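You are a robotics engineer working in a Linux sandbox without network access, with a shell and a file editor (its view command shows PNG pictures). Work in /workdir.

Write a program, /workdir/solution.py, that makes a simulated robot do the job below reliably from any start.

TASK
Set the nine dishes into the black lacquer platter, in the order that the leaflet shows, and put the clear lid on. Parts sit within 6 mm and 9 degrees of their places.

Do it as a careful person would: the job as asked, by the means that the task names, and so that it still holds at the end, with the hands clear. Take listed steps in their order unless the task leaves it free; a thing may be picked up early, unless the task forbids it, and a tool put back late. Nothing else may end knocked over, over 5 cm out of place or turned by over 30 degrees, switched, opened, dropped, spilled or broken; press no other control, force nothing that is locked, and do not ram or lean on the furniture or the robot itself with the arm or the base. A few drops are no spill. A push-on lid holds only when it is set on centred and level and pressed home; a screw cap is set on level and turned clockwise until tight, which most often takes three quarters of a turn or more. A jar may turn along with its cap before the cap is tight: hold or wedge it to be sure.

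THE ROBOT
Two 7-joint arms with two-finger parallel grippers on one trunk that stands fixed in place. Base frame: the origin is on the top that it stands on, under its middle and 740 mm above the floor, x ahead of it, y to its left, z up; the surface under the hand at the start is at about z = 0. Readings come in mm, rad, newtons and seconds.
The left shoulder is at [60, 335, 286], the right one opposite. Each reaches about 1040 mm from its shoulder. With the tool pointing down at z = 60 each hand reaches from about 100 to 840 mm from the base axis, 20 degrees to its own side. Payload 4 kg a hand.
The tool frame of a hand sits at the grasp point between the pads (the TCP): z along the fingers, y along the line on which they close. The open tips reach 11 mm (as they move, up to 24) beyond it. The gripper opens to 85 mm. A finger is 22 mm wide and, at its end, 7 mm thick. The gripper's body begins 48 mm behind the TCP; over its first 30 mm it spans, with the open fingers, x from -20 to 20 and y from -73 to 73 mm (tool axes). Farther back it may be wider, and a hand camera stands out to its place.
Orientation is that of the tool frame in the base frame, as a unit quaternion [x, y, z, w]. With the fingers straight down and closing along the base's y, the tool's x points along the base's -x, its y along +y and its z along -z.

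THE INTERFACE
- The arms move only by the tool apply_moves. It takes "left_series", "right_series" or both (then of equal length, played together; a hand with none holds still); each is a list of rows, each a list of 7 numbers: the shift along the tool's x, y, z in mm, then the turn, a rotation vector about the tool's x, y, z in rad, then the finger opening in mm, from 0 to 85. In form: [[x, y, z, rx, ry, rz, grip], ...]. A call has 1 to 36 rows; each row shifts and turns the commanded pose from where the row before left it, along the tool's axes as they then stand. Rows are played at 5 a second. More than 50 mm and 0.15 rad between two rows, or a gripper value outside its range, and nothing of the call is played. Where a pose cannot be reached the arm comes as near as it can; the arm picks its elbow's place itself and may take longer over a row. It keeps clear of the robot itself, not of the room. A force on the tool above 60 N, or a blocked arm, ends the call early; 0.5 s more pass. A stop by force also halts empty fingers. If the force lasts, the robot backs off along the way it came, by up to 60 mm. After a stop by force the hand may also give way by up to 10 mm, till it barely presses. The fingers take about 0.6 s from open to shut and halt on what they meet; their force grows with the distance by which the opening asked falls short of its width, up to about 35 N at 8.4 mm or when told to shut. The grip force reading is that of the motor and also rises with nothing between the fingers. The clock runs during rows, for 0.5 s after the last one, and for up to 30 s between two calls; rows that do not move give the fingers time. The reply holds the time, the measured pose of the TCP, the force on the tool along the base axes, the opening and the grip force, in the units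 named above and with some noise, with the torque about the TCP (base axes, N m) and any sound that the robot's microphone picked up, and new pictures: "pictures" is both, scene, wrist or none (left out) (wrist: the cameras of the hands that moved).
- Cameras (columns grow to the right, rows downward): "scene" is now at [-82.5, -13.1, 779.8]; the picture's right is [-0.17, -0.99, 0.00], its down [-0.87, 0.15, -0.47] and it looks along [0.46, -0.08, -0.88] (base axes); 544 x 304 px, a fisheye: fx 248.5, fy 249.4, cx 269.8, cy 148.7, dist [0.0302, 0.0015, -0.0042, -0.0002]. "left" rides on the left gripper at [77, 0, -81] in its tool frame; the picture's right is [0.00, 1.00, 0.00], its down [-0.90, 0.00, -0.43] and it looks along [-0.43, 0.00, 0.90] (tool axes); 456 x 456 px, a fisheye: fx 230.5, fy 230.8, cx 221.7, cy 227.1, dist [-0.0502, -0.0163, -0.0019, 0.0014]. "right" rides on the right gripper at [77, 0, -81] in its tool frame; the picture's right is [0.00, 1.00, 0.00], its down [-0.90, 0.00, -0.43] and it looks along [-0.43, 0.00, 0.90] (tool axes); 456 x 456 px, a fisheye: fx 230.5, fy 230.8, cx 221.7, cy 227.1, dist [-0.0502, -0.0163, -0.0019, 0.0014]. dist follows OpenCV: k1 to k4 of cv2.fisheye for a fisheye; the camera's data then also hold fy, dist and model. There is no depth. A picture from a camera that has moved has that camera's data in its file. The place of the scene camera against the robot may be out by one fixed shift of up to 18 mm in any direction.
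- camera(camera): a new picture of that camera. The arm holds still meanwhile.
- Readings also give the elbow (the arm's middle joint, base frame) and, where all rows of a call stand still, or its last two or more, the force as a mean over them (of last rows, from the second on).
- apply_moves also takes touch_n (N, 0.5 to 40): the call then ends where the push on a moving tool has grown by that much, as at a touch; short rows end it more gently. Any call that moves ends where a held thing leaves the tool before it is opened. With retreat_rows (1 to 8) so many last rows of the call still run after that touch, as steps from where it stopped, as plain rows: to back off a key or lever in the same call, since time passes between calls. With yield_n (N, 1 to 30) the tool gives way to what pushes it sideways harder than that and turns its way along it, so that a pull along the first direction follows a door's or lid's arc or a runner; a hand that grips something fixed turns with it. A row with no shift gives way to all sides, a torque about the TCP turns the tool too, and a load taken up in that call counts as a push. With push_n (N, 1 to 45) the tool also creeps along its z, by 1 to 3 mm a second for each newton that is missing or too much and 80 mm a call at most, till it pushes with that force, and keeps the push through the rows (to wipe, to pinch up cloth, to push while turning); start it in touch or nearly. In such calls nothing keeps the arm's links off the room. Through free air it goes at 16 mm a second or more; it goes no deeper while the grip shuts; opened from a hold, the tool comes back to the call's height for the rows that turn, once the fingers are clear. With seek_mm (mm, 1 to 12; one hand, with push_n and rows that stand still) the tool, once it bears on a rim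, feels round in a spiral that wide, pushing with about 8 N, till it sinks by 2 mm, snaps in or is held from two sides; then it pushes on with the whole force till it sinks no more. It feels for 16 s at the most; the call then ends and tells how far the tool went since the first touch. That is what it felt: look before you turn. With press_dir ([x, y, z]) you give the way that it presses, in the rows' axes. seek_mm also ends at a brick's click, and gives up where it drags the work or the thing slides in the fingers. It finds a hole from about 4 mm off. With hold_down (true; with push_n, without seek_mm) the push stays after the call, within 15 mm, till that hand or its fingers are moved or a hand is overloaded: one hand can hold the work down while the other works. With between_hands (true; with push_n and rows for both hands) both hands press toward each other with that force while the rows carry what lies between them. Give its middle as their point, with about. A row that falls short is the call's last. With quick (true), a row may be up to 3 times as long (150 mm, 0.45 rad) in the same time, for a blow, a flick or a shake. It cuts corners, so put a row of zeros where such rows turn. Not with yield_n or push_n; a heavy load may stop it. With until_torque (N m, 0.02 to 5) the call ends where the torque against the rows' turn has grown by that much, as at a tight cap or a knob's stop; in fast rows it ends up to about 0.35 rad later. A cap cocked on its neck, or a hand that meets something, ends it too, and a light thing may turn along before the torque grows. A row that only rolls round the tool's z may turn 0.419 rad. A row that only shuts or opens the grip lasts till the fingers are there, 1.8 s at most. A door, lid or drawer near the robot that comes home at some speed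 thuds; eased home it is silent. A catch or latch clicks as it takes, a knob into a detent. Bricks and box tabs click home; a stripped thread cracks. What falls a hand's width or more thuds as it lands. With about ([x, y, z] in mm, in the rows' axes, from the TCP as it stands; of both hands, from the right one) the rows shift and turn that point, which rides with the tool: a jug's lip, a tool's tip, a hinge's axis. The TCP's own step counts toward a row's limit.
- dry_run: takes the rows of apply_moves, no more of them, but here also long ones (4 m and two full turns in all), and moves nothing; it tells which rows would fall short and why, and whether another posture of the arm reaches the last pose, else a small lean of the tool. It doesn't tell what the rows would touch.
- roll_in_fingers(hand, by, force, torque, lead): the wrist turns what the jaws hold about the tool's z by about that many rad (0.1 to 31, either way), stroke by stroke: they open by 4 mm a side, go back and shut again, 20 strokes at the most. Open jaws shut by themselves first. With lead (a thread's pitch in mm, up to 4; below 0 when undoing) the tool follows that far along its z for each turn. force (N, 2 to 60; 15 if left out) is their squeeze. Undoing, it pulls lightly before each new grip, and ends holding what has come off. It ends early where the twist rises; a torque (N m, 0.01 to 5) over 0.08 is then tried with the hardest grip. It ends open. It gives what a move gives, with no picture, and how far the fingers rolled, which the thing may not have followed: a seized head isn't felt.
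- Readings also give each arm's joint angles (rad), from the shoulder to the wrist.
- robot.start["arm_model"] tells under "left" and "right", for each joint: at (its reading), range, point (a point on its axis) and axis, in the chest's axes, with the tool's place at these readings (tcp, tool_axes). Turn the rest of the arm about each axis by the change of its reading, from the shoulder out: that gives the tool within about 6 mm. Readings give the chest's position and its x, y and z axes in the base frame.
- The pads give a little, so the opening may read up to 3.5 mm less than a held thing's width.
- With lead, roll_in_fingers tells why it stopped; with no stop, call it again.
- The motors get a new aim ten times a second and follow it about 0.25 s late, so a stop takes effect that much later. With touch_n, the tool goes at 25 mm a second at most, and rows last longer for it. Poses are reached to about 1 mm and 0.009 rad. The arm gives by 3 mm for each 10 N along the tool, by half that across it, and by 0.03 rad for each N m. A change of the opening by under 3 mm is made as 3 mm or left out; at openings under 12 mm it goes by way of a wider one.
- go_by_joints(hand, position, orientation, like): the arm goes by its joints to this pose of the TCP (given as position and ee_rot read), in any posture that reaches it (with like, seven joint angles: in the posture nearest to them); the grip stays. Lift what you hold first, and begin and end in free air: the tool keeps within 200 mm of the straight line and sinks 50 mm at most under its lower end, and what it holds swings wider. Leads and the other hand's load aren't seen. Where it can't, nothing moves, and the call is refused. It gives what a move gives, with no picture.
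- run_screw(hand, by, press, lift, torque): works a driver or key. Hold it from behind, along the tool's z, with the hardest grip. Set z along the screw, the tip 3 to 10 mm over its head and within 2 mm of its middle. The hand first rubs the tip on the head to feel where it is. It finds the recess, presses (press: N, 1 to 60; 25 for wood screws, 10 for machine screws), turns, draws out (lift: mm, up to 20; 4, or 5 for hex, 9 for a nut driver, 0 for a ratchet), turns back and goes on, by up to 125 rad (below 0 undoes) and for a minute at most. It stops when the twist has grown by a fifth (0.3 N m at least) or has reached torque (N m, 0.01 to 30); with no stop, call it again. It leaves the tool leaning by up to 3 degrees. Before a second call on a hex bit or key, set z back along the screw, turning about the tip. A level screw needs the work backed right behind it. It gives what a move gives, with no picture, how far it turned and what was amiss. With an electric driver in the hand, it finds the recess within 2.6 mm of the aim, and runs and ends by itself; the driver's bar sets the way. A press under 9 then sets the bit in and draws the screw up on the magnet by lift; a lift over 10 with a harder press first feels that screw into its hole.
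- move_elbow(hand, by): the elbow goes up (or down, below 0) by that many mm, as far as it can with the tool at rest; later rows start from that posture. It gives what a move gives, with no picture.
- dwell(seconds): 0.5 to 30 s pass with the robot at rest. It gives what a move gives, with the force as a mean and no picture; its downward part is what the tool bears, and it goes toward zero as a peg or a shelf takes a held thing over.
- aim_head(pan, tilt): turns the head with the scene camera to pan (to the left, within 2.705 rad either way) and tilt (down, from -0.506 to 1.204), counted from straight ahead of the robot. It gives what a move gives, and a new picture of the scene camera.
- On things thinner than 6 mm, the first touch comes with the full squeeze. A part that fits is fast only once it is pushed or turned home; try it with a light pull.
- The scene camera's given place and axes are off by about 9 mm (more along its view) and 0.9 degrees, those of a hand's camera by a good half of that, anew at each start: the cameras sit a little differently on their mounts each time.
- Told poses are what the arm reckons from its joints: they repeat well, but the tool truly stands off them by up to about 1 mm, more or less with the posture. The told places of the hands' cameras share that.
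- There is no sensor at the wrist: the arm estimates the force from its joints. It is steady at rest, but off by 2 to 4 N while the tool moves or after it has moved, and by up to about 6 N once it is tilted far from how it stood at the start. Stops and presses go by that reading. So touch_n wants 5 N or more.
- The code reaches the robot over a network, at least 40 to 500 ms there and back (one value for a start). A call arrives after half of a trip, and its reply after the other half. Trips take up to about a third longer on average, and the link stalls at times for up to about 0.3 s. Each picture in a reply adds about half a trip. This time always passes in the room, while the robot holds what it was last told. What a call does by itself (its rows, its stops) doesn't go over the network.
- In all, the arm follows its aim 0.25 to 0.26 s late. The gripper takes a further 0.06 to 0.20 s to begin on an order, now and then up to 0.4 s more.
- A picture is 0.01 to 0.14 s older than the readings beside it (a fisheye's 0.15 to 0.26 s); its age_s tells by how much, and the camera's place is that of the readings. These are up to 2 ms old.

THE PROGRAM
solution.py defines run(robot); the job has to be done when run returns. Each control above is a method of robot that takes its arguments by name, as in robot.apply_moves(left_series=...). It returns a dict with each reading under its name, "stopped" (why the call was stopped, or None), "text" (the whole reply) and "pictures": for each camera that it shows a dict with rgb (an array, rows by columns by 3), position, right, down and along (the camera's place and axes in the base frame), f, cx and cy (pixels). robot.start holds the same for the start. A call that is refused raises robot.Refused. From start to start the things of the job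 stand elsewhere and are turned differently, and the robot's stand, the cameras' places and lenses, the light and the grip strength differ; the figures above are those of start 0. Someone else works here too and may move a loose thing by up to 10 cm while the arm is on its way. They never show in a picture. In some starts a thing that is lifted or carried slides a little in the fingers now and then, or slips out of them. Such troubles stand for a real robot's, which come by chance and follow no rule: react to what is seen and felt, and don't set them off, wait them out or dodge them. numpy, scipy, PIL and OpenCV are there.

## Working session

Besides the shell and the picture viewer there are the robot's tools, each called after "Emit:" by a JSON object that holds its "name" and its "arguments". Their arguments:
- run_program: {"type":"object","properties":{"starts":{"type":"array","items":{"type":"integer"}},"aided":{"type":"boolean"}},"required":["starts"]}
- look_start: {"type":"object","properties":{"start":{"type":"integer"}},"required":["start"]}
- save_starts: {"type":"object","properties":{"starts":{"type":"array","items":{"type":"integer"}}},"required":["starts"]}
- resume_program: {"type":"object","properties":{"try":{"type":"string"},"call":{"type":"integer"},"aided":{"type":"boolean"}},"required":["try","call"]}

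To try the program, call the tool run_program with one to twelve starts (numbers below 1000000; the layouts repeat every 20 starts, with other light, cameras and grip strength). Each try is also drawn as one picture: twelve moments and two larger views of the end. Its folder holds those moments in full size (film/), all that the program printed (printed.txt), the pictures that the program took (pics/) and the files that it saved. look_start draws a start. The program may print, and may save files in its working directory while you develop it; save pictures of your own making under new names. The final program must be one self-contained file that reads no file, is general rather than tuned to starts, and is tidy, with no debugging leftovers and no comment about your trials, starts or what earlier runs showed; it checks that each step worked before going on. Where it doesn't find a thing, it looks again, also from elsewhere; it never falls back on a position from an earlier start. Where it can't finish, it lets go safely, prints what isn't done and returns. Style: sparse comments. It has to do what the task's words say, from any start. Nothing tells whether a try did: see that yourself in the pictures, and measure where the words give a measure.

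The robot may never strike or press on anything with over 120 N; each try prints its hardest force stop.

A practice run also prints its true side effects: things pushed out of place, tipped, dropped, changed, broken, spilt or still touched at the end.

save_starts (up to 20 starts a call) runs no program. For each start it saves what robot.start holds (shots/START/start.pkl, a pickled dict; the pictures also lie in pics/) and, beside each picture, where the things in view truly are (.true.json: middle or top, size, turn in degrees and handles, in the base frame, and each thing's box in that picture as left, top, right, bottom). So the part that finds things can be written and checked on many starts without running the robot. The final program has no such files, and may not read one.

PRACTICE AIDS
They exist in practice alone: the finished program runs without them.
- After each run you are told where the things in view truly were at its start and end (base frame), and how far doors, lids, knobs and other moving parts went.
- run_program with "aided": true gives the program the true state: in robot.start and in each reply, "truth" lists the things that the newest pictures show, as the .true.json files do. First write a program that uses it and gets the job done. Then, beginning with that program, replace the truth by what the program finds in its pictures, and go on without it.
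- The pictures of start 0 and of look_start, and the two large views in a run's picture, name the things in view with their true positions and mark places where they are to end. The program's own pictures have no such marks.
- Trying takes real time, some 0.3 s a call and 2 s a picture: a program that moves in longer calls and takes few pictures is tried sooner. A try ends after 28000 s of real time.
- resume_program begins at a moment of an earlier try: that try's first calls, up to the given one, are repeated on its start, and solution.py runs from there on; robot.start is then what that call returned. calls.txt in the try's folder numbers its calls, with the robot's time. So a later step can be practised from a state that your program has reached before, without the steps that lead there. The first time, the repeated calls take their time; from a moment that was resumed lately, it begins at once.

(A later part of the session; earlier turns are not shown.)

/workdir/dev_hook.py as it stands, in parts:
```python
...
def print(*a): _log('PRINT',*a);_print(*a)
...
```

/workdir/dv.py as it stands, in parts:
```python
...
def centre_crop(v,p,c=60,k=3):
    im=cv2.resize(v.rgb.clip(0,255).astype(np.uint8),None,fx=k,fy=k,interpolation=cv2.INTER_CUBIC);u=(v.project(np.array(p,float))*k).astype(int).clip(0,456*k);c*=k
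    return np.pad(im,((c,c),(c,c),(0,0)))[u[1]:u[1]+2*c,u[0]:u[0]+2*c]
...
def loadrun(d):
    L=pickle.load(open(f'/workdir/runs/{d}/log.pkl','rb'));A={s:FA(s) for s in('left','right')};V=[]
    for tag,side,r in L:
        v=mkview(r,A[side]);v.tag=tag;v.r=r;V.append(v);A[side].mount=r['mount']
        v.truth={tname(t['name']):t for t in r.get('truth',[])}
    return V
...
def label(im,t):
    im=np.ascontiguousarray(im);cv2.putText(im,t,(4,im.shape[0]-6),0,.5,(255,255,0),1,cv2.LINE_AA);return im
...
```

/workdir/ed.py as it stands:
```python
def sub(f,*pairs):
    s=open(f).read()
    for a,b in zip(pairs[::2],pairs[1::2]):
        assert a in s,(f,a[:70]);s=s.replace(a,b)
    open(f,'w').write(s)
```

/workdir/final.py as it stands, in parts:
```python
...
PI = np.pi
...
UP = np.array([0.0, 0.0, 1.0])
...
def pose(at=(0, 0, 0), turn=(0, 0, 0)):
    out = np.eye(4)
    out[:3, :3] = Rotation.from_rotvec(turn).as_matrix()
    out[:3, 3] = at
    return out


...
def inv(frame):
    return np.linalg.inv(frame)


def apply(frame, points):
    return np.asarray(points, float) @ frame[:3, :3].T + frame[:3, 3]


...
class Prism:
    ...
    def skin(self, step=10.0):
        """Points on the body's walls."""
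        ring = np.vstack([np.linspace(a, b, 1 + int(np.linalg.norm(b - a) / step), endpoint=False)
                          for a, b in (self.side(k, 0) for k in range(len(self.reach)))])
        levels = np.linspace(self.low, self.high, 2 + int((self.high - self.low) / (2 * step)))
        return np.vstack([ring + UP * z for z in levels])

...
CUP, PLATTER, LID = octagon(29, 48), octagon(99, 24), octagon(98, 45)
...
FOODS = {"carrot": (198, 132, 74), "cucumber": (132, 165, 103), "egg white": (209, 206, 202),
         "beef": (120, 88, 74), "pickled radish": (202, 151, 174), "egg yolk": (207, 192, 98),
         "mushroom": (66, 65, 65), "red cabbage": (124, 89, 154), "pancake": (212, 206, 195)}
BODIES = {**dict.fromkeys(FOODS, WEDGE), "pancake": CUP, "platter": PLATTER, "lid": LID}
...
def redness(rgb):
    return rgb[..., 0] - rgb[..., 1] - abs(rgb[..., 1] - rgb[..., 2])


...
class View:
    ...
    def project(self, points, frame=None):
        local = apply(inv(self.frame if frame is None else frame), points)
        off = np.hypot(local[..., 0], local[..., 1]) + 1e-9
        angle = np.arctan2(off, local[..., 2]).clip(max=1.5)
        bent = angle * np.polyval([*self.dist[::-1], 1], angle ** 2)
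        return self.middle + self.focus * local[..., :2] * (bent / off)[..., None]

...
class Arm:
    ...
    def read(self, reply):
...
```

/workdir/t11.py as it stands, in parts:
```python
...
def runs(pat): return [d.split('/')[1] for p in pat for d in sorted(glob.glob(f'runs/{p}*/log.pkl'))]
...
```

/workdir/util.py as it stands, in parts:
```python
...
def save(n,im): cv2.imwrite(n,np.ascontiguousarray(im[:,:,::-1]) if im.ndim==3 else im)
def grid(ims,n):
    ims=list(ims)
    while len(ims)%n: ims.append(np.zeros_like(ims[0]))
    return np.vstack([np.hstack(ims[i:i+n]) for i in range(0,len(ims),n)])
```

Emit:
{"name": "run_program", "arguments": {"starts": [61,66,73,79,65,76], "aided": true}}

```text
start 61: the program ran to its end; ended at 837 s after 407 calls; force stops 0; side effects: none; picture: runs/018_start61/film.png
truly, at the start (base frame, mm): lacquer platter middle [278.0, 56.0, 12.0], turned 89.0 degrees; carrot dish middle [222.0, 204.0, 22.0], turned -13.0 degrees; cucumber dish middle [255.0, -308.0, 25.0], turned -93.0 degrees; egg white dish middle [202.0, 430.0, 23.0], turned 26.0 degrees; beef dish middle [469.0, 254.0, 25.0], turned -174.0 degrees; pickled radish dish middle [265.0, -122.0, 25.0], turned -93.0 degrees; egg yolk dish middle [282.0, 332.0, 25.0], turned -45.0 degrees; mushroom dish middle [490.0, 468.0, 25.0], turned 105.0 degrees; red cabbage dish middle [358.0, 481.0, 25.0], turned -113.0 degrees; pancake dish middle [108.0, -156.0, 24.0], turned -128.0 degrees; platter lid middle [411.0, -223.0, 43.0], turned -93.0 degrees; first platter board middle [360.0, 355.0, 4.0], turned -90.0 degrees; platter leaflet middle [635.0, 60.0, 133.0], turned -90.0 degrees; second platter board middle [368.0, -221.0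, 4.0], turned -93.0 degrees
truly, at the end (base frame, mm): lacquer platter middle [278.0, 56.0, 12.0], turned 89.0 degrees; carrot dish middle [337.0, 56.0, 25.0], turned -91.0 degrees; cucumber dish middle [272.0, -245.0, 25.0], turned -88.0 degrees; egg white dish middle [399.0, 146.0, 17.0], turned -134.0 degrees; beef dish middle [330.0, 118.0, 44.0], turned 73.0 degrees; pickled radish dish middle [255.0, -82.0, 28.0], turned -47.0 degrees; egg yolk dish middle [241.0, 205.0, 34.0], turned 38.0 degrees; mushroom dish middle [381.0, 279.0, 25.0], turned -2.0 degrees; red cabbage dish middle [374.0, 465.0, 25.0], turned -97.0 degrees; pancake dish middle [269.0, 28.0, 32.0], turned -95.0 degrees; platter lid middle [360.0, -95.0, 63.0], turned -91.0 degrees; first platter board middle [360.0, 355.0, 4.0], turned -90.0 degrees
Trying again: the cucumber slipped out
Trying again: the egg white slipped out
Trying again: the beef slipped out
Trying again: the pickled radish slipped out
Trying again: the egg yolk slipped out
Trying again: the mushroom can't be set in as it is held
Trying again: the mushroom can't be set in as it is held
skipping mushroom the mushroom could not be set in its place
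Trying again: the red cabbage slipped out
Trying again: the pancake slipped out
Trying again: the lid slipped out
Not done: cucumber, egg white, beef, pickled radish, egg yolk, mushroom, red cabbage, pancake, lid
clock 837.4 pics 89

start 66: the program ran to its end; ended at 777 s after 384 calls; force stops 0; side effects: none; picture: runs/018_start66/film.png
truly, at the start (base frame, mm): lacquer platter middle [330.0, -242.0, 12.0], turned -88.0 degrees; carrot dish middle [392.0, -71.0, 25.0], turned 178.0 degrees; cucumber dish middle [238.0, -655.0, 25.0], turned 176.0 degrees; egg white dish middle [266.0, -57.0, 25.0], turned -90.0 degrees; beef dish middle [469.0, 20.0, 25.0], turned 47.0 degrees; pickled radish dish middle [257.0, -466.0, 25.0], turned -10.0 degrees; egg yolk dish middle [124.0, -13.0, 17.0], turned -19.0 degrees; mushroom dish middle [410.0, 201.0, 22.0], turned -120.0 degrees; red cabbage dish middle [371.0, 72.0, 25.0], turned -59.0 degrees; pancake dish middle [144.0, -454.0, 24.0], turned 133.0 degrees; platter lid middle [422.0, -502.0, 43.0], turned -90.0 degrees; platter leaflet middle [635.0, -240.0, 133.0], turned -90.0 degrees; second platter board middle [360.0, -535.0, 4.0], turned -90.0 degrees; first platter board middle [360.0, 55.0, 4.0], turned -90.0 degrees
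truly, at the end (base frame, mm): lacquer platter middle [331.0, -243.0, 12.0], turned -87.0 degrees; carrot dish middle [380.0, -212.0, 32.0], turned -84.0 degrees; cucumber dish middle [375.0, -278.0, 25.0], turned -131.0 degrees; egg white dish middle [336.0, -301.0, 25.0], turned -176.0 degrees; beef dish middle [293.0, -287.0, 25.0], turned 138.0 degrees; pickled radish dish middle [259.0, -427.0, 25.0], turned -91.0 degrees; egg yolk dish middle [288.0, -204.0, 25.0], turned 48.0 degrees; mushroom dish middle [329.0, -185.0, 25.0], turned 2.0 degrees; red cabbage dish middle [280.0, 59.0, 25.0], turned -42.0 degrees; pancake dish middle [174.0, -334.0, 29.0], turned -104.0 degrees; platter lid middle [375.0, -289.0, 68.0], turned -50.0 degrees; second platter board middle [360.0, -535.0, 4.0], turned -90.0 degrees
Trying again: the carrot slipped out
Trying again: the pickled radish slipped out
skipping red cabbage the red cabbage could not be set in its place
Trying again: the pancake slipped out
Trying again: the lid slipped out
Not done: carrot, pickled radish, red cabbage, pancake, lid
clock 777.3 pics 79

start 73: the program ran to its end; ended at 985 s after 418 calls; force stops 0; side effects: none; picture: runs/018_start73/film.png
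truly, at the start (base frame, mm): lacquer platter middle [332.0, 2.0, 12.0], turned -88.0 degrees; carrot dish middle [325.0, 454.0, 22.0], turned -164.0 degrees; cucumber dish middle [264.0, -345.0, 25.0], turned -91.0 degrees; egg white dish middle [253.0, 331.0, 25.0], turned 147.0 degrees; beef dish middle [488.0, 212.0, 25.0], turned 106.0 degrees; pickled radish dish middle [187.0, -193.0, 17.0], turned 95.0 degrees; egg yolk dish middle [278.0, 174.0, 25.0], turned -96.0 degrees; mushroom dish middle [361.0, 158.0, 23.0], turned 100.0 degrees; red cabbage dish middle [493.0, 324.0, 25.0], turned -126.0 degrees; pancake dish middle [266.0, -252.0, 32.0], turned -91.0 degrees; platter lid middle [417.0, -255.0, 43.0], turned -91.0 degrees; second platter board middle [374.0, -254.0, 4.0], turned -91.0 degrees; platter leaflet middle [638.0, 8.0, 133.0], turned -90.0 degrees; first platter board middle [360.0, 305.0, 4.0], turned -90.0 degrees
truly, at the end (base frame, mm): lacquer platter middle [332.0, 2.0, 12.0], turned -88.0 degrees; carrot dish middle [324.0, -32.0, 25.0], turned -32.0 degrees; cucumber dish middle [174.0, -77.0, 17.0], turned -127.0 degrees; egg white dish middle [143.0, 180.0, 17.0], turned -177.0 degrees; beef dish middle [379.0, 280.0, 25.0], turned 137.0 degrees; pickled radish dish middle [229.0, -103.0, 25.0], turned 51.0 degrees; egg yolk dish middle [288.0, 42.0, 25.0], turned 47.0 degrees; mushroom dish middle [344.0, 62.0, 33.0], turned 28.0 degrees; red cabbage dish middle [437.0, 102.0, 28.0], turned -94.0 degrees; pancake dish middle [291.0, -105.0, 43.0], turned -155.0 degrees; platter lid middle [379.0, -53.0, 74.0], turned -89.0 degrees
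Trying again: the carrot slipped out
skipping cucumber the cucumber could not be set in its place
skipping egg white the egg white could not be set in its place
skipping beef the beef could not be set in its place
Trying again: the pickled radish slipped out
Trying again: the mushroom slipped out
Trying again: the red cabbage slipped out
Trying again: the pancake slipped out
Trying again: the lid slipped out
Not done: carrot, cucumber, egg white, beef, pickled radish, mushroom, red cabbage, pancake, lid
clock 984.9 pics 89

start 79: the program ran to its end; ended at 895 s after 448 calls; force stops 0; side effects: none; picture: runs/018_start79/film.png
truly, at the start (base frame, mm): lacquer platter middle [381.0, 263.0, 12.0], turned -108.0 degrees; carrot dish middle [299.0, 515.0, 25.0], turned -51.0 degrees; cucumber dish middle [265.0, -136.0, 25.0], turned -87.0 degrees; egg white dish middle [224.0, 696.0, 24.0], turned 99.0 degrees; beef dish middle [407.0, 457.0, 25.0], turned 162.0 degrees; pickled radish dish middle [255.0, -22.0, 25.0], turned 6.0 degrees; egg yolk dish middle [144.0, 567.0, 17.0], turned -22.0 degrees; mushroom dish middle [442.0, 643.0, 25.0], turned -116.0 degrees; red cabbage dish middle [327.0, 702.0, 23.0], turned -155.0 degrees; pancake dish middle [116.0, 93.0, 24.0], turned 155.0 degrees; platter lid middle [412.0, -88.0, 43.0], turned -88.0 degrees; second platter board middle [368.0, -37.0, 4.0], turned -87.0 degrees; platter leaflet middle [632.0, 249.0, 133.0], turned -90.0 degrees; first platter board middle [360.0, 555.0, 4.0], turned -90.0 degrees
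truly, at the end (base frame, mm): lacquer platter middle [381.0, 262.0, 12.0], turned -108.0 degrees; carrot dish middle [341.0, 479.0, 25.0], turned -59.0 degrees; cucumber dish middle [408.0, 210.0, 25.0], turned -153.0 degrees; egg white dish middle [363.0, 206.0, 25.0], turned 162.0 degrees; beef dish middle [369.0, 293.0, 25.0], turned 132.0 degrees; pickled radish dish middle [159.0, -123.0, 17.0], turned 73.0 degrees; egg yolk dish middle [222.0, 600.0, 25.0], turned 26.0 degrees; mushroom dish middle [421.0, 559.0, 25.0], turned -18.0 degrees; red cabbage dish middle [320.0, 601.0, 25.0], turned -62.0 degrees; pancake dish middle [221.0, 246.0, 24.0], turned -180.0 degrees; platter lid middle [427.0, 107.0, 60.0], turned -77.0 degrees; first platter board middle [360.0, 555.0, 4.0], turned -90.0 degrees
Trying again: the carrot slipped out
Trying again: two views of the egg white disagree
Trying again: the beef slipped out
skipping pickled radish the pickled radish could not be set in its place
skipping egg yolk the egg yolk could not be set in its place
skipping mushroom the mushroom could not be set in its place
skipping red cabbage the red cabbage could not be set in its place
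Trying again: the pancake slipped out
Trying again: the lid slipped out
Not done: carrot, beef, pickled radish, egg yolk, mushroom, red cabbage, pancake, lid
clock 895.1 pics 98

start 65: the program ran to its end; ended at 887 s after 397 calls; force stops 0; side effects: none; picture: runs/018_start65/film.png
truly, at the start (base frame, mm): lacquer platter middle [328.0, -119.0, 12.0], turned -93.0 degrees; carrot dish middle [333.0, 112.0, 25.0], turned -112.0 degrees; cucumber dish middle [241.0, -539.0, 25.0], turned -27.0 degrees; egg white dish middle [159.0, 189.0, 17.0], turned 143.0 degrees; beef dish middle [482.0, 119.0, 25.0], turned -171.0 degrees; pickled radish dish middle [233.0, -323.0, 25.0], turned -112.0 degrees; egg yolk dish middle [116.0, 34.0, 17.0], turned -135.0 degrees; mushroom dish middle [461.0, 239.0, 25.0], turned -75.0 degrees; red cabbage dish middle [334.0, 304.0, 23.0], turned 115.0 degrees; pancake dish middle [263.0, -455.0, 32.0], turned -93.0 degrees; platter lid middle [465.0, -549.0, 41.0], turned 8.0 degrees; platter leaflet middle [636.0, -135.0, 133.0], turned -91.0 degrees; second platter board middle [371.0, -460.0, 4.0], turned -93.0 degrees; first platter board middle [370.0, 159.0, 4.0], turned -89.0 degrees
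truly, at the end (base frame, mm): lacquer platter middle [329.0, -120.0, 12.0], turned -93.0 degrees; carrot dish middle [372.0, 1.0, 24.0], turned -109.0 degrees; cucumber dish middle [369.0, -162.0, 25.0], turned -137.0 degrees; egg white dish middle [323.0, -173.0, 25.0], turned 174.0 degrees; beef dish middle [483.0, 115.0, 25.0], turned -172.0 degrees; pickled radish dish middle [247.0, -233.0, 28.0], turned 171.0 degrees; egg yolk dish middle [177.0, -63.0, 17.0], turned 151.0 degrees; mushroom dish middle [428.0, 120.0, 25.0], turned -19.0 degrees; red cabbage dish middle [374.0, -81.0, 25.0], turned -48.0 degrees; pancake dish middle [327.0, -249.0, 32.0], turned -46.0 degrees; platter lid middle [455.0, -284.0, 63.0], turned 52.0 degrees; second platter board middle [371.0, -460.0, 4.0], turned -93.0 degrees
Trying again: the carrot slipped out
Trying again: the egg white slipped out
Trying again: the beef slipped out
Trying again: the pickled radish slipped out
Trying again: the egg yolk slipped out
Trying again: the mushroom slipped out
Trying again: the pancake slipped out
Trying again: the lid slipped out
Not done: carrot, egg white, beef, pickled radish, egg yolk, mushroom, pancake, lid
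clock 887.1 pics 84

start 76: the program ran to its end; ended at 858 s after 389 calls; force stops 0; side effects: none; picture: runs/018_start76/film.png
truly, at the start (base frame, mm): lacquer platter middle [257.0, -59.0, 12.0], turned -76.0 degrees; carrot dish middle [364.0, 133.0, 25.0], turned 86.0 degrees; cucumber dish middle [241.0, -479.0, 25.0], turned -25.0 degrees; egg white dish middle [234.0, 407.0, 23.0], turned -156.0 degrees; beef dish middle [482.0, 130.0, 25.0], turned 82.0 degrees; pickled radish dish middle [255.0, -271.0, 25.0], turned -94.0 degrees; egg yolk dish middle [230.0, 249.0, 25.0], turned 177.0 degrees; mushroom dish middle [484.0, 343.0, 25.0], turned -4.0 degrees; red cabbage dish middle [372.0, 274.0, 25.0], turned 39.0 degrees; pancake dish middle [248.0, -364.0, 32.0], turned -94.0 degrees; platter lid middle [435.0, -464.0, 41.0], turned -155.0 degrees; platter leaflet middle [635.0, -67.0, 133.0], turned -90.0 degrees; second platter board middle [356.0, -372.0, 4.0], turned -94.0 degrees; first platter board middle [364.0, 262.0, 4.0], turned -89.0 degrees
truly, at the end (base frame, mm): lacquer platter middle [259.0, -59.0, 12.0], turned -76.0 degrees; carrot dish middle [294.0, -23.0, 25.0], turned -116.0 degrees; cucumber dish middle [307.0, -417.0, 36.0], turned 63.0 degrees; egg white dish middle [373.0, 275.0, 59.0], turned -166.0 degrees; beef dish middle [171.0, -257.0, 17.0], turned 5.0 degrees; pickled radish dish middle [247.0, -64.0, 30.0], turned -137.0 degrees; egg yolk dish middle [239.0, 82.0, 22.0], turned 179.0 degrees; mushroom dish middle [245.0, -2.0, 25.0], turned 14.0 degrees; red cabbage dish middle [372.0, 274.0, 25.0], turned 38.0 degrees; pancake dish middle [223.0, -114.0, 44.0], turned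 -64.0 degrees; platter lid middle [452.0, -466.0, 41.0], turned -154.0 degrees; second platter board middle [356.0, -372.0, 4.0], turned -94.0 degrees
Trying again: the cucumber slipped out
Trying again: the egg white slipped out
Trying again: the beef slipped out
Trying again: the pickled radish slipped out
Trying again: the egg yolk slipped out
Trying again: the red cabbage is not where it was
Trying again: the red cabbage is not to be seen
skipping red cabbage the red cabbage could not be set in its place
Trying again: the pancake slipped out
Trying again: the lid slipped out
Not done: cucumber, egg white, beef, pickled radish, egg yolk, red cabbage, pancake, lid
clock 857.5 pics 86
```

```bash
cd /workdir && grep -H -E "LANDED" runs/018*/debug.txt | sed 's/runs.018_start//;s/.debug.txt: *[0-9.]* LANDED//;s/\.0//g' | cut -c1-100 | paste - - | column -t -s $'\t'; cat > t13.py <<'E'
from t11 import *
def cases(pat):
    for d in runs(pat):
        V=loadrun(d);i=0
        while i<len(V):
            if V[i].tag.startswith('fallen'):
                k=i
                while k<len(V) and V[k].tag==V[i].tag: k+=1
                vs=V[i:k];n=V[i].tag[7:];vs[0].arm.mount=vs[0].r['mount'];T={}
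                for v in vs: T.update(v.truth)
                yield d[4:],n,vs,T.get(n);i=k
            else: i+=1
if __name__=='__main__':
  ims=[]
  for d,n,vs,t in cases(sys.argv[1:]):
    if n=='lid':
        for v in vs[:2]: ims.append(label(centre_crop(v,t['centre'],198,1),d+' '+n+f" {t['tilt']}"))
  save('v/fallen.png',grid(ims[:16],4))
E
python t13.py 018
```

```text
bash: column: command not found
```

View /workdir/v/fallen.png

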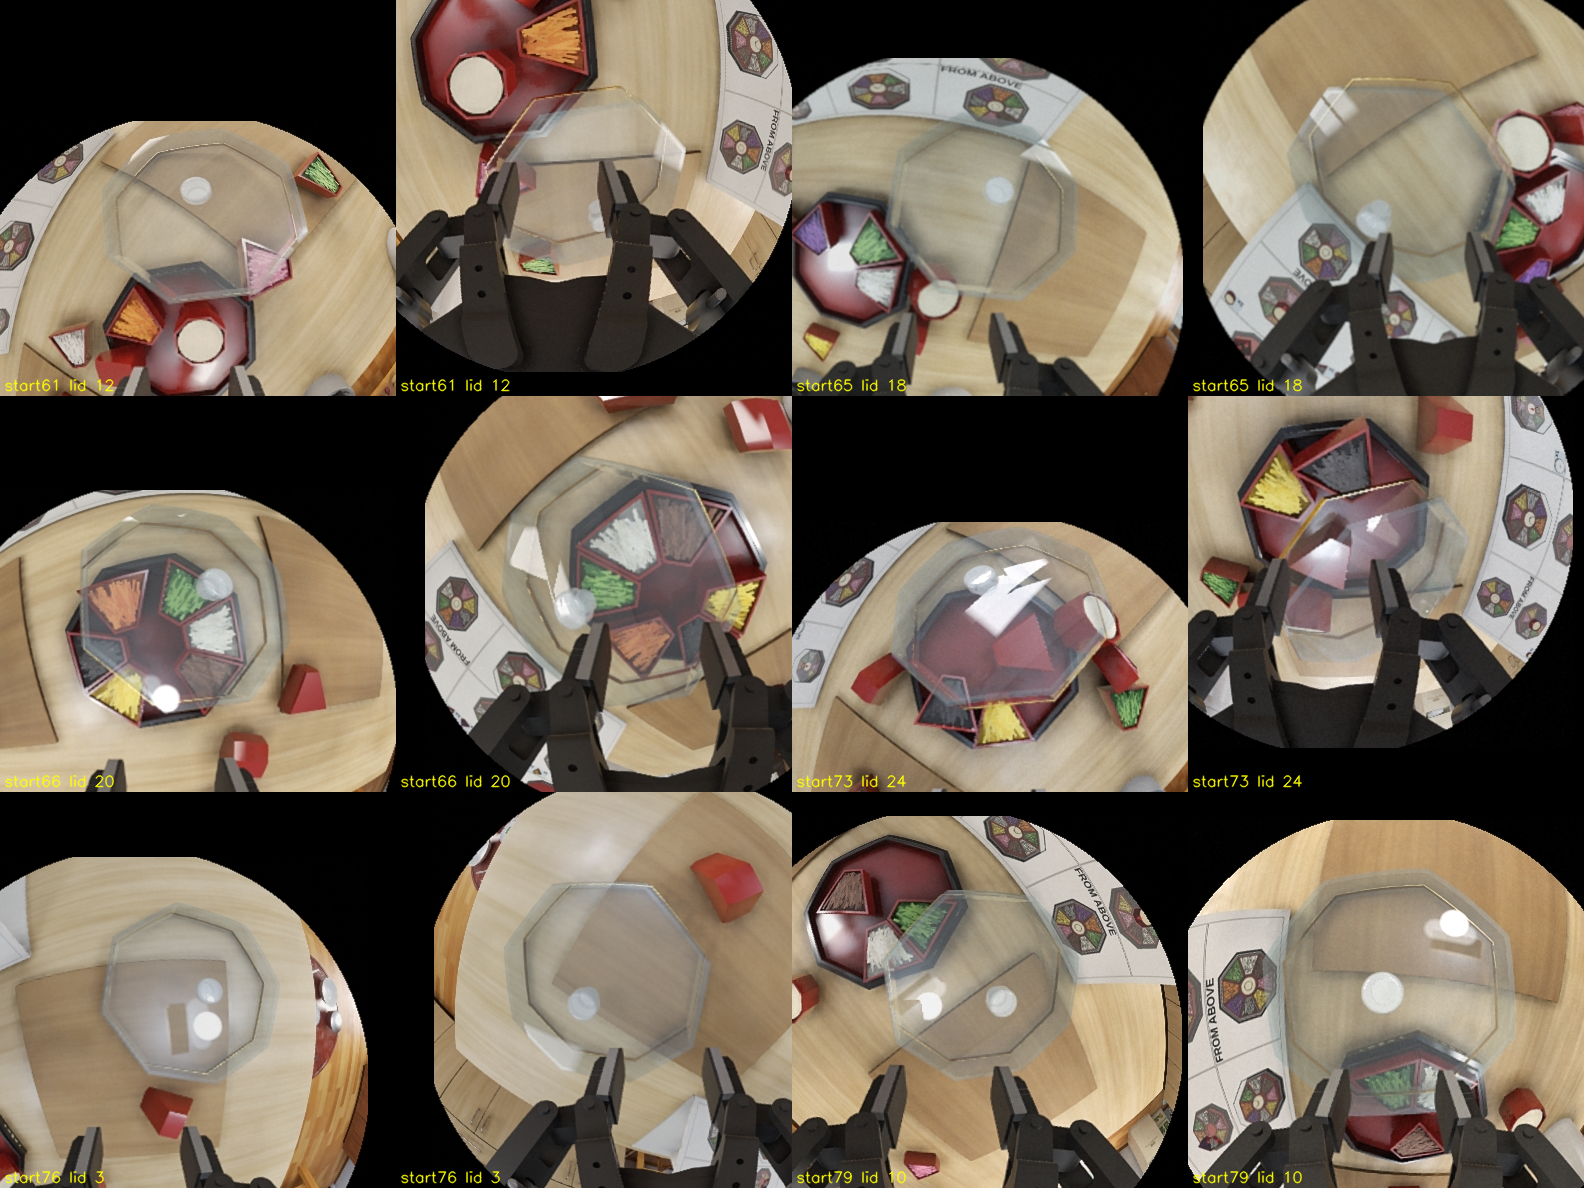

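```bash
cd /workdir && grep -H -E "LANDED" runs/018*/debug.txt | sed 's/runs.018_start//;s/.debug.txt: *[0-9.]* LANDED//;s/\.0//g' | cut -c1-100 | paste - - 
cat > src/b2_fallen.py <<'E'


# ---------------------------------------------------------------- things that have fallen

class Likeness:
    """Rates very many poses of a thing against one view, by its edges and the colours of its faces."""

    def __init__(self, view, body):
        self.view, self.body = view, body
        count = len(body.reach)
        self.corners = np.vstack([body.corners(0), body.corners(body.high)])
        edges, sides = [], []
        for k in range(count):
            after = (k + 1) % count
            edges += [(k, after), (k + count, after + count), (after, after + count)]
            sides += [(k, count + 1), (k, count), (k, after)]
        self.edges, self.sides = np.array(edges), np.array(sides)
        own = np.eye(2 * count)
        faces = [own[[k, (k + 1) % count, k + count, (k + 1) % count + count]] for k in range(count)]
        faces += [own[count:][::count // 4], own[:count][::count // 4]]
        self.spots = np.array([0.55 * face + 0.45 * face.mean(0) for face in faces])
        self.areas = np.linalg.norm(np.cross(*np.diff(self.spots @ self.corners, axis=1)[:, :2].swapaxes(0, 1)), axis=-1)

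        seen = view.lit.astype(np.uint8)
        for part, frame in view.blockers:
            cv2.fillConvexPoly(seen, cv2.convexHull(view.project(apply(frame, part.skin())).astype(np.int32)), 0)
        self.seen = cv2.erode(seen, np.ones((7, 7), np.uint8), borderValue=0).astype(np.float32)
        self.red = (redness(cv2.GaussianBlur(view.rgb, (0, 0), 2)) / 40).clip(0, 1)
        x, y = np.meshgrid(*[np.arange(-8, 9.0)] * 2)
        self.sharp = []
        for angle in np.arange(12) * PI / 12:
            along, across = x * np.cos(angle) + y * np.sin(angle), y * np.cos(angle) - x * np.sin(angle)
            kernel = across * np.exp(-across ** 2 / 2 - along ** 2 / 18)
            self.sharp.append(np.linalg.norm(cv2.filter2D(np.log(view.rgb + 30), -1, kernel / abs(kernel).sum()), axis=-1))
        self.sharp = np.array(self.sharp)
        self.sharp = (self.sharp - self.sharp.mean(0)).clip(min=0)
        self.sharp /= self.sharp + 0.015

    def blur(self, pixels):
        disc = cv2.getStructuringElement(cv2.MORPH_ELLIPSE, (2 * int(pixels) + 1,) * 2)
        self.lines = np.array([cv2.GaussianBlur(0.5 * (cv2.dilate(m, disc) + m), (0, 0), 0.6 * pixels) for m in self.sharp])

    def rate(self, frames):
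        """Sums of agreement and of weight for each pose: of the edges, and of the faces."""
        turns, shifts = frames[:, :3, :3], frames[:, :3, 3]
        pixels = self.view.project(self.corners @ turns.swapaxes(1, 2) + shifts[:, None]).astype(np.float32)
        eye = ((self.view.eye - shifts)[:, None] @ turns)[:, 0]
        facing = ((eye @ self.body.faces.T - self.body.limits) / np.linalg.norm(eye, axis=1)[:, None]).clip(min=0)
        size = np.array(self.seen.shape[::-1]) - 1

        def cells(at):
            at = (at + 0.5).astype(np.int32).clip(0, size)
            return at[..., 1], at[..., 0]

        start, end = pixels[:, self.edges[:, 0]], pixels[:, self.edges[:, 1]]
        run = end - start
        way = np.round(np.arctan2(run[..., 1], run[..., 0]) * 12 / PI).astype(int) % 12
        at = cells(start[:, :, None] + run[:, :, None] * np.linspace(0.15, 0.85, 4, dtype=np.float32)[:, None])
        shown = facing[:, self.sides].max(-1) > 0 if self.body is not LID else 1
        weight = (np.linalg.norm(run, axis=-1) * shown)[..., None] * self.seen[at]
        edges = (self.lines[(way[..., None], *at)] * weight).sum((1, 2)), weight.sum((1, 2))
        at = cells(np.einsum("fsc,ncx->nfsx", self.spots.astype(np.float32), pixels, optimize=True))
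        red = self.red[at]
        red[:, -2] = 1 - red[:, -2]
        weight = (facing * self.areas / self.areas.sum())[..., None] * self.seen[at]
        return np.array([*edges, (red * weight).sum((1, 2)), weight.sum((1, 2))])


def lying_about(body, near, count, random):
    """Random poses round a place, most of them resting on a face."""
    downs = body.faces[-1:] if body is LID else body.faces[[0, 1, -3, -2, -1, -1]]
    rests = Rotation.concatenate([Rotation.align_vectors([-UP], [down])[0] for down in downs])
    loose = random.random((count, 1)) < 0.6
    turns = (Rotation.from_rotvec(random.normal(0, 0.25, (count, 3)) * loose + 0 * UP)
             * Rotation.from_rotvec(random.uniform(0, 2 * PI, (count, 1)) * UP) * rests[random.integers(len(downs), size=count)])
    frames = np.tile(np.eye(4), (count, 1, 1))
    frames[:, :3, :3] = turns.as_matrix()
    frames[:, :2, 3] = near[:2] + random.normal(0, 60, (count, 2)) - frames[:, :2, 2] * body.high / 2
    lowest = (frames[:, 2, :3] @ np.vstack([body.corners(0), body.corners(body.high)]).T).min(1)
    frames[:, 2, 3] = 5 - lowest + random.uniform(0, 50, count) * (random.random(count) < 0.3)
    return frames


def find_fallen(views, body, near, taken):
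    """The best pose, however turned, of a thing near a place and off the `taken` places; and its rating."""
    random = np.random.default_rng(0)
    raters = [Likeness(view, body) for view in views]
    middle = pose(UP * body.high / 2)
    corners = np.vstack([body.corners(0), body.corners(body.high)])

    def rate(frames):
        edges, length, colours, area = sum(rater.rate(frames) for rater in raters)
        rating = edges / (length + 100) + (0.0 if body is LID else 0.6 * (colours / (area + 0.2) - 1))
        sunk = -(frames[:, 2, :3] @ corners.T).min(1) - frames[:, 2, 3]
        for place in taken:
            rating -= np.linalg.norm((frames @ middle)[:, :3, 3] - place, axis=1) < 22
        return rating - 0.02 * (sunk - 2).clip(min=0)

    def blur(pixels):
        for rater in raters:
            rater.blur(pixels)

    blur(5)
    frames = lying_about(body, near, 300000, random)
    ratings = np.concatenate([rate(part) for part in np.split(frames, 100)])
    for pixels, kept in ((5, 1000), (4, 500), (3, 200), (2, 80), (1, 30), (0.6, 10)):
        frames = frames[np.argsort(-ratings)[:kept]]
        blur(pixels)
        ratings = rate(frames)
        for _ in range(20 + 6000 // kept):
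            steps = random.normal(0, pixels, (kept, 6)) * random.random((kept, 1))
            moves = np.tile(np.eye(4), (kept, 1, 1))
            moves[:, :3, :3] = Rotation.from_rotvec(steps[:, 3:] / body.reach[0]).as_matrix()
            moves[:, :3, 3] = steps[:, :3]
            moved = frames @ middle @ moves @ inv(middle)
            new = rate(moved)
            frames[new > ratings] = moved[new > ratings]
            ratings = np.maximum(ratings, new)
    return frames[ratings.argmax()], ratings.max()
E
cat > t14.py <<'E'
from t13 import *
exec(compile(open('/workdir/src/b2_fallen.py').read(),'b2','exec'))
def wire(v,body,fr,c,k):
    im=cv2.resize(v.rgb.clip(0,255).astype(np.uint8),None,fx=k,fy=k,interpolation=cv2.INTER_CUBIC)
    P=lambda u:tuple(int(x) for x in (v.project(apply(fr,u))+.5)*k)
    lo,hi=body.corners(0),body.corners(body.high);n=len(lo)
    for i in range(n):
        cv2.line(im,P(lo[i]),P(lo[i-1]),(0,255,255),1);cv2.line(im,P(hi[i]),P(hi[i-1]),(0,255,0),1);cv2.line(im,P(lo[i]),P(hi[i]),(0,255,255),1)
    return im
def crop(im,v,p,c,k):
    u=(v.project(np.array(p,float))*k).astype(int).clip(0,456*k);c*=k
    return np.pad(im,((c,c),(c,c),(0,0)))[u[1]:u[1]+2*c,u[0]:u[0]+2*c]
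if __name__=='__main__':
  sel=sys.argv[1];part=int(sys.argv[2]);ims=[]
  C=[c for c in cases(sys.argv[3:]) if c[3] and len(c[2])==4]
  for ci,(d,n,vs,t) in enumerate(C):
    if sel=='dish': ok=n!='lid' and (t['tilt']>8 or t['centre'][2]>35)
    elif sel=='lid': ok=n=='lid'
    elif sel=='level': ok=n!='lid' and t['tilt']<=8
    else: ok=str(ci) in sel.split(',')
    if not ok or (part<2 and ci%2!=part): continue
    vs[0].arm.mount=vs[0].r['mount'];th=vs[0].r['things'];b=BODIES[n];t0=time.time()
    taken=[apply(f,UP*BODIES[m].high/2) for m,f in th.items() if m in FOODS and m!=n and b is not LID]
    fr,r=find_fallen(vs,b,th[n][:3,3],taken)
    h=69 if b is LID else b.high;e=apply(fr,UP*h/2)-t['centre'];tl=np.degrees(np.arccos(fr[2,2]))
    bad=np.linalg.norm(e)>4 or abs(tl-t['tilt'])>6
    print(ci,d,n,'tilt',t['tilt'],round(tl),'err',e.round(1),'rating',round(r,2),'BAD' if bad else '',round(time.time()-t0),flush=True)
    if bad or part==3: ims+=[label(crop(wire(v,b,fr,0,2),v,t['centre'],80,2) if b is not LID else crop(wire(v,b,fr,0,1),v,t['centre'],160,1),f'{ci} {n}') for v in vs]
  if ims: save(f'v/ff{part}.png',grid(ims[:20],4))
E
export OMP_NUM_THREADS=1 OPENBLAS_NUM_THREADS=1; (python t14.py dish 0 018 > /tmp/a.txt 2>&1 & python t14.py dish 1 018 > /tmp/b.txt 2>&1; wait); cat /tmp/a.txt /tmp/b.txt
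```

```text
61 cucumber [272, -245, 25] -88 tilt 0 moved [-28.5 -45.1]	61 egg white [413, 181, 22] 157 tilt 90 moved [86.8 78.4]
61 beef [328, 118, 44] 111 tilt 88 moved [ 2.5 57.4]	61 pickled radish [258, -82, 28] -47 tilt 10 moved [  7.1 -21.8]
61 egg yolk [241, 205, 34] 38 tilt 81 moved [-1.3 73.9]	61 red cabbage [374, 465, 25] -97 tilt 0 moved [-15.   18.5]
61 pancake [269, 28, 32] -95 tilt 0 moved [ -9.5 -28.2]	61 lid [360, -95, 63] -91 tilt 12 moved [ 28.2 -55.7]
65 carrot [371, 1, 24] -109 tilt 28 moved [-17.1  72.6]	65 egg white [323, -173, 25] 174 tilt 0 moved [-12.5   9.5]
65 beef [483, 115, 25] -172 tilt 0 moved [18.9 48.9]	65 pickled radish [247, -233, 28] 171 tilt 90 moved [-12.  -22.3]
65 egg yolk [177, -63, 17] 151 tilt 0 moved [-71.6  -6.3]	65 mushroom [428, 120, 25] -19 tilt 180 moved [ 55.3 133. ]
65 pancake [354, -246, 34] -37 tilt 29 moved [  6.2 -72.6]	65 lid [455, -284, 63] 52 tilt 18 moved [ 17.2 -38.1]
66 carrot [374, -212, 30] -42 tilt 90 moved [-20.3   6.9]	66 pickled radish [259, -427, 25] -91 tilt 180 moved [ -30.8 -113.5]
66 pancake [174, -334, 29] -104 tilt 90 moved [-140.2  -46.5]	66 lid [375, -289, 68] -50 tilt 20 moved [ 30.7 -33.5]
73 carrot [324, -33, 25] -32 tilt 180 moved [-68.8 -35.2]	73 pickled radish [252, -110, 29] 64 tilt 72 moved [ -3.9 -54. ]
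73 mushroom [353, 71, 35] 38 tilt 28 moved [10.7  1.7]	73 red cabbage [437, 102, 28] -94 tilt 90 moved [41.5 32.5]
73 pancake [289, -107, 41] -166 tilt 46 moved [ -43.2 -108.7]	73 lid [379, -53, 74] -89 tilt 24 moved [ 47.9 -54.9]
76 cucumber [306, -417, 36] 63 tilt 90 moved [-23.6  -5.8]	76 egg white [373, 275, 59] -166 tilt 0 moved [-21.   22.5]
76 beef [171, -257, 17] 5 tilt 180 moved [ -71.7 -153.2]	76 pickled radish [263, -124, 33] -119 tilt 31 moved [ 59.2 -25.3]
76 egg yolk [239, 82, 22] 179 tilt 90 moved [31.  92.2]	76 pancake [223, -114, 44] -64 tilt 55 moved [-32.5 -56.2]
76 lid [452, -466, 41] -154 tilt 3 moved [  8.4 -66.9]	79 carrot [341, 479, 25] -59 tilt 0 moved [-36.3  40.5]
79 beef [369, 293, 25] 132 tilt 0 moved [22.8 32.2]	79 pancake [221, 246, 24] -180 tilt 0 moved [-79.8  13.3]
79 lid [427, 107, 60] -77 tilt 10 moved [ 12.5 -55.2]	
2 start61 beef tilt 88 88 err [-0.   0.8 -0.8] rating 0.74  9
4 start61 egg yolk tilt 81 81 err [-0.3  0.4 -1. ] rating 0.66  9
8 start65 carrot tilt 28 29 err [0.2 0.6 1.7] rating 0.55  9
14 start65 pancake tilt 29 28 err [ 1.1 -0.3  0.7] rating 0.66  14
16 start66 carrot tilt 90 90 err [-0.2  0.1  0.1] rating 0.71  9
18 start66 pancake tilt 90 88 err [-0.6 -1.9 -1. ] rating 0.69  14
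20 start73 carrot tilt 180 177 err [-0.9 -0.7 -0.5] rating 0.74  9
22 start73 mushroom tilt 28 30 err [ 0.1 -1.7 -1.1] rating 0.77  9
24 start73 pancake tilt 46 48 err [-0.7 -1.1 -0.5] rating 0.72  14
26 start76 cucumber tilt 90 89 err [ 0.3 -0.8  0.1] rating 0.73  9
28 start76 beef tilt 180 176 err [ 4.8 -5.6  1.3] rating 0.54 BAD 9
30 start76 egg yolk tilt 90 87 err [ 0.6  0.7 -0.6] rating 0.7  9
1 start61 egg white tilt 90 89 err [-0.8  1.4 -0.6] rating 0.73  9
3 start61 pickled radish tilt 10 169 err [ 1.   1.6 -0.3] rating 0.69 BAD 9
11 start65 pickled radish tilt 90 90 err [ 1.   0.9 -1.1] rating 0.65  9
13 start65 mushroom tilt 180 177 err [ 1.3  3.2 -1.9] rating 0.72  9
17 start66 pickled radish tilt 180 177 err [ 0.2 -1.4 -1.9] rating 0.7  9
21 start73 pickled radish tilt 72 109 err [ 0.2 -1.2 -0.4] rating 0.78 BAD 9
23 start73 red cabbage tilt 90 89 err [ 0.7 -0.4 -0.4] rating 0.66  9
27 start76 egg white tilt 0 2 err [-0.5  0.4  1.7] rating 0.71  9
29 start76 pickled radish tilt 31 149 err [0.1 1.4 1.9] rating 0.72 BAD 9
31 start76 pancake tilt 55 56 err [-1.  -0.   0.4] rating 0.69  14
```

```bash
cd /workdir && python - <<'E'
from ed import sub
sub('src/b2_fallen.py','''    def __init__(self, view, body):
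        self.view, self.body = view, body
''','''    def __init__(self, view, name):
        body = BODIES[name]
        self.view, self.body = view, body
''','''        self.red = (redness(cv2.GaussianBlur(view.rgb, (0, 0), 2)) / 40).clip(0, 1)
''','''        least = 1.4 * max(0, redness(np.array(FOODS.get(name, (0, 0, 0)))))
        self.red = ((redness(cv2.GaussianBlur(view.rgb, (0, 0), 2)) - least) / 40).clip(0, 1)
''','def find_fallen(views, body, near, taken):','def find_fallen(views, name, near, taken):','''    raters = [Likeness(view, body) for view in views]
''','''    body, raters = BODIES[name], [Likeness(view, name) for view in views]
''','random.normal(0, 60, (count, 2))','random.normal(0, 75, (count, 2))')
sub('t14.py','find_fallen(vs,b,','find_fallen(vs,n,')
E
export OMP_NUM_THREADS=1 OPENBLAS_NUM_THREADS=1; (python t14.py 3,21,29,28,11,17,2 2 018 > /tmp/a.txt 2>&1 & python t14.py lid 3 018 > /tmp/b.txt 2>&1; wait); cat /tmp/a.txt /tmp/b.txt
```

```text
2 start61 beef tilt 88 88 err [-0.4  0.9 -0.3] rating 0.73  10
3 start61 pickled radish tilt 10 11 err [ 0.9  1.6 -0.4] rating 0.66  10
11 start65 pickled radish tilt 90 19 err [84.9 49.1 11.6] rating 0.59 BAD 10
17 start66 pickled radish tilt 180 33 err [132.5 228.9   1.7] rating 0.75 BAD 10
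21 start73 pickled radish tilt 72 72 err [-0.2 -1.2 -0.4] rating 0.66  10
28 start76 beef tilt 180 177 err [-0.1 -0.   1.7] rating 0.59  10
29 start76 pickled radish tilt 31 30 err [0.2 1.3 1.6] rating 0.76  10
7 start61 lid tilt 12 11 err [-1.5  1.3  1.5] rating 0.59  15
15 start65 lid tilt 18 35 err [-312.7  127.4   79. ] rating 0.64 BAD 15
19 start66 lid tilt 20 19 err [1.3 0.6 2.5] rating 0.63  15
25 start73 lid tilt 24 23 err [-0.9 -0.4  2. ] rating 0.61  15
32 start76 lid tilt 3 25 err [160.6 325.1  89.4] rating 0.66 BAD 15
36 start79 lid tilt 10 1 err [-45.7 164.1 -16.8] rating 0.56 BAD 14
```

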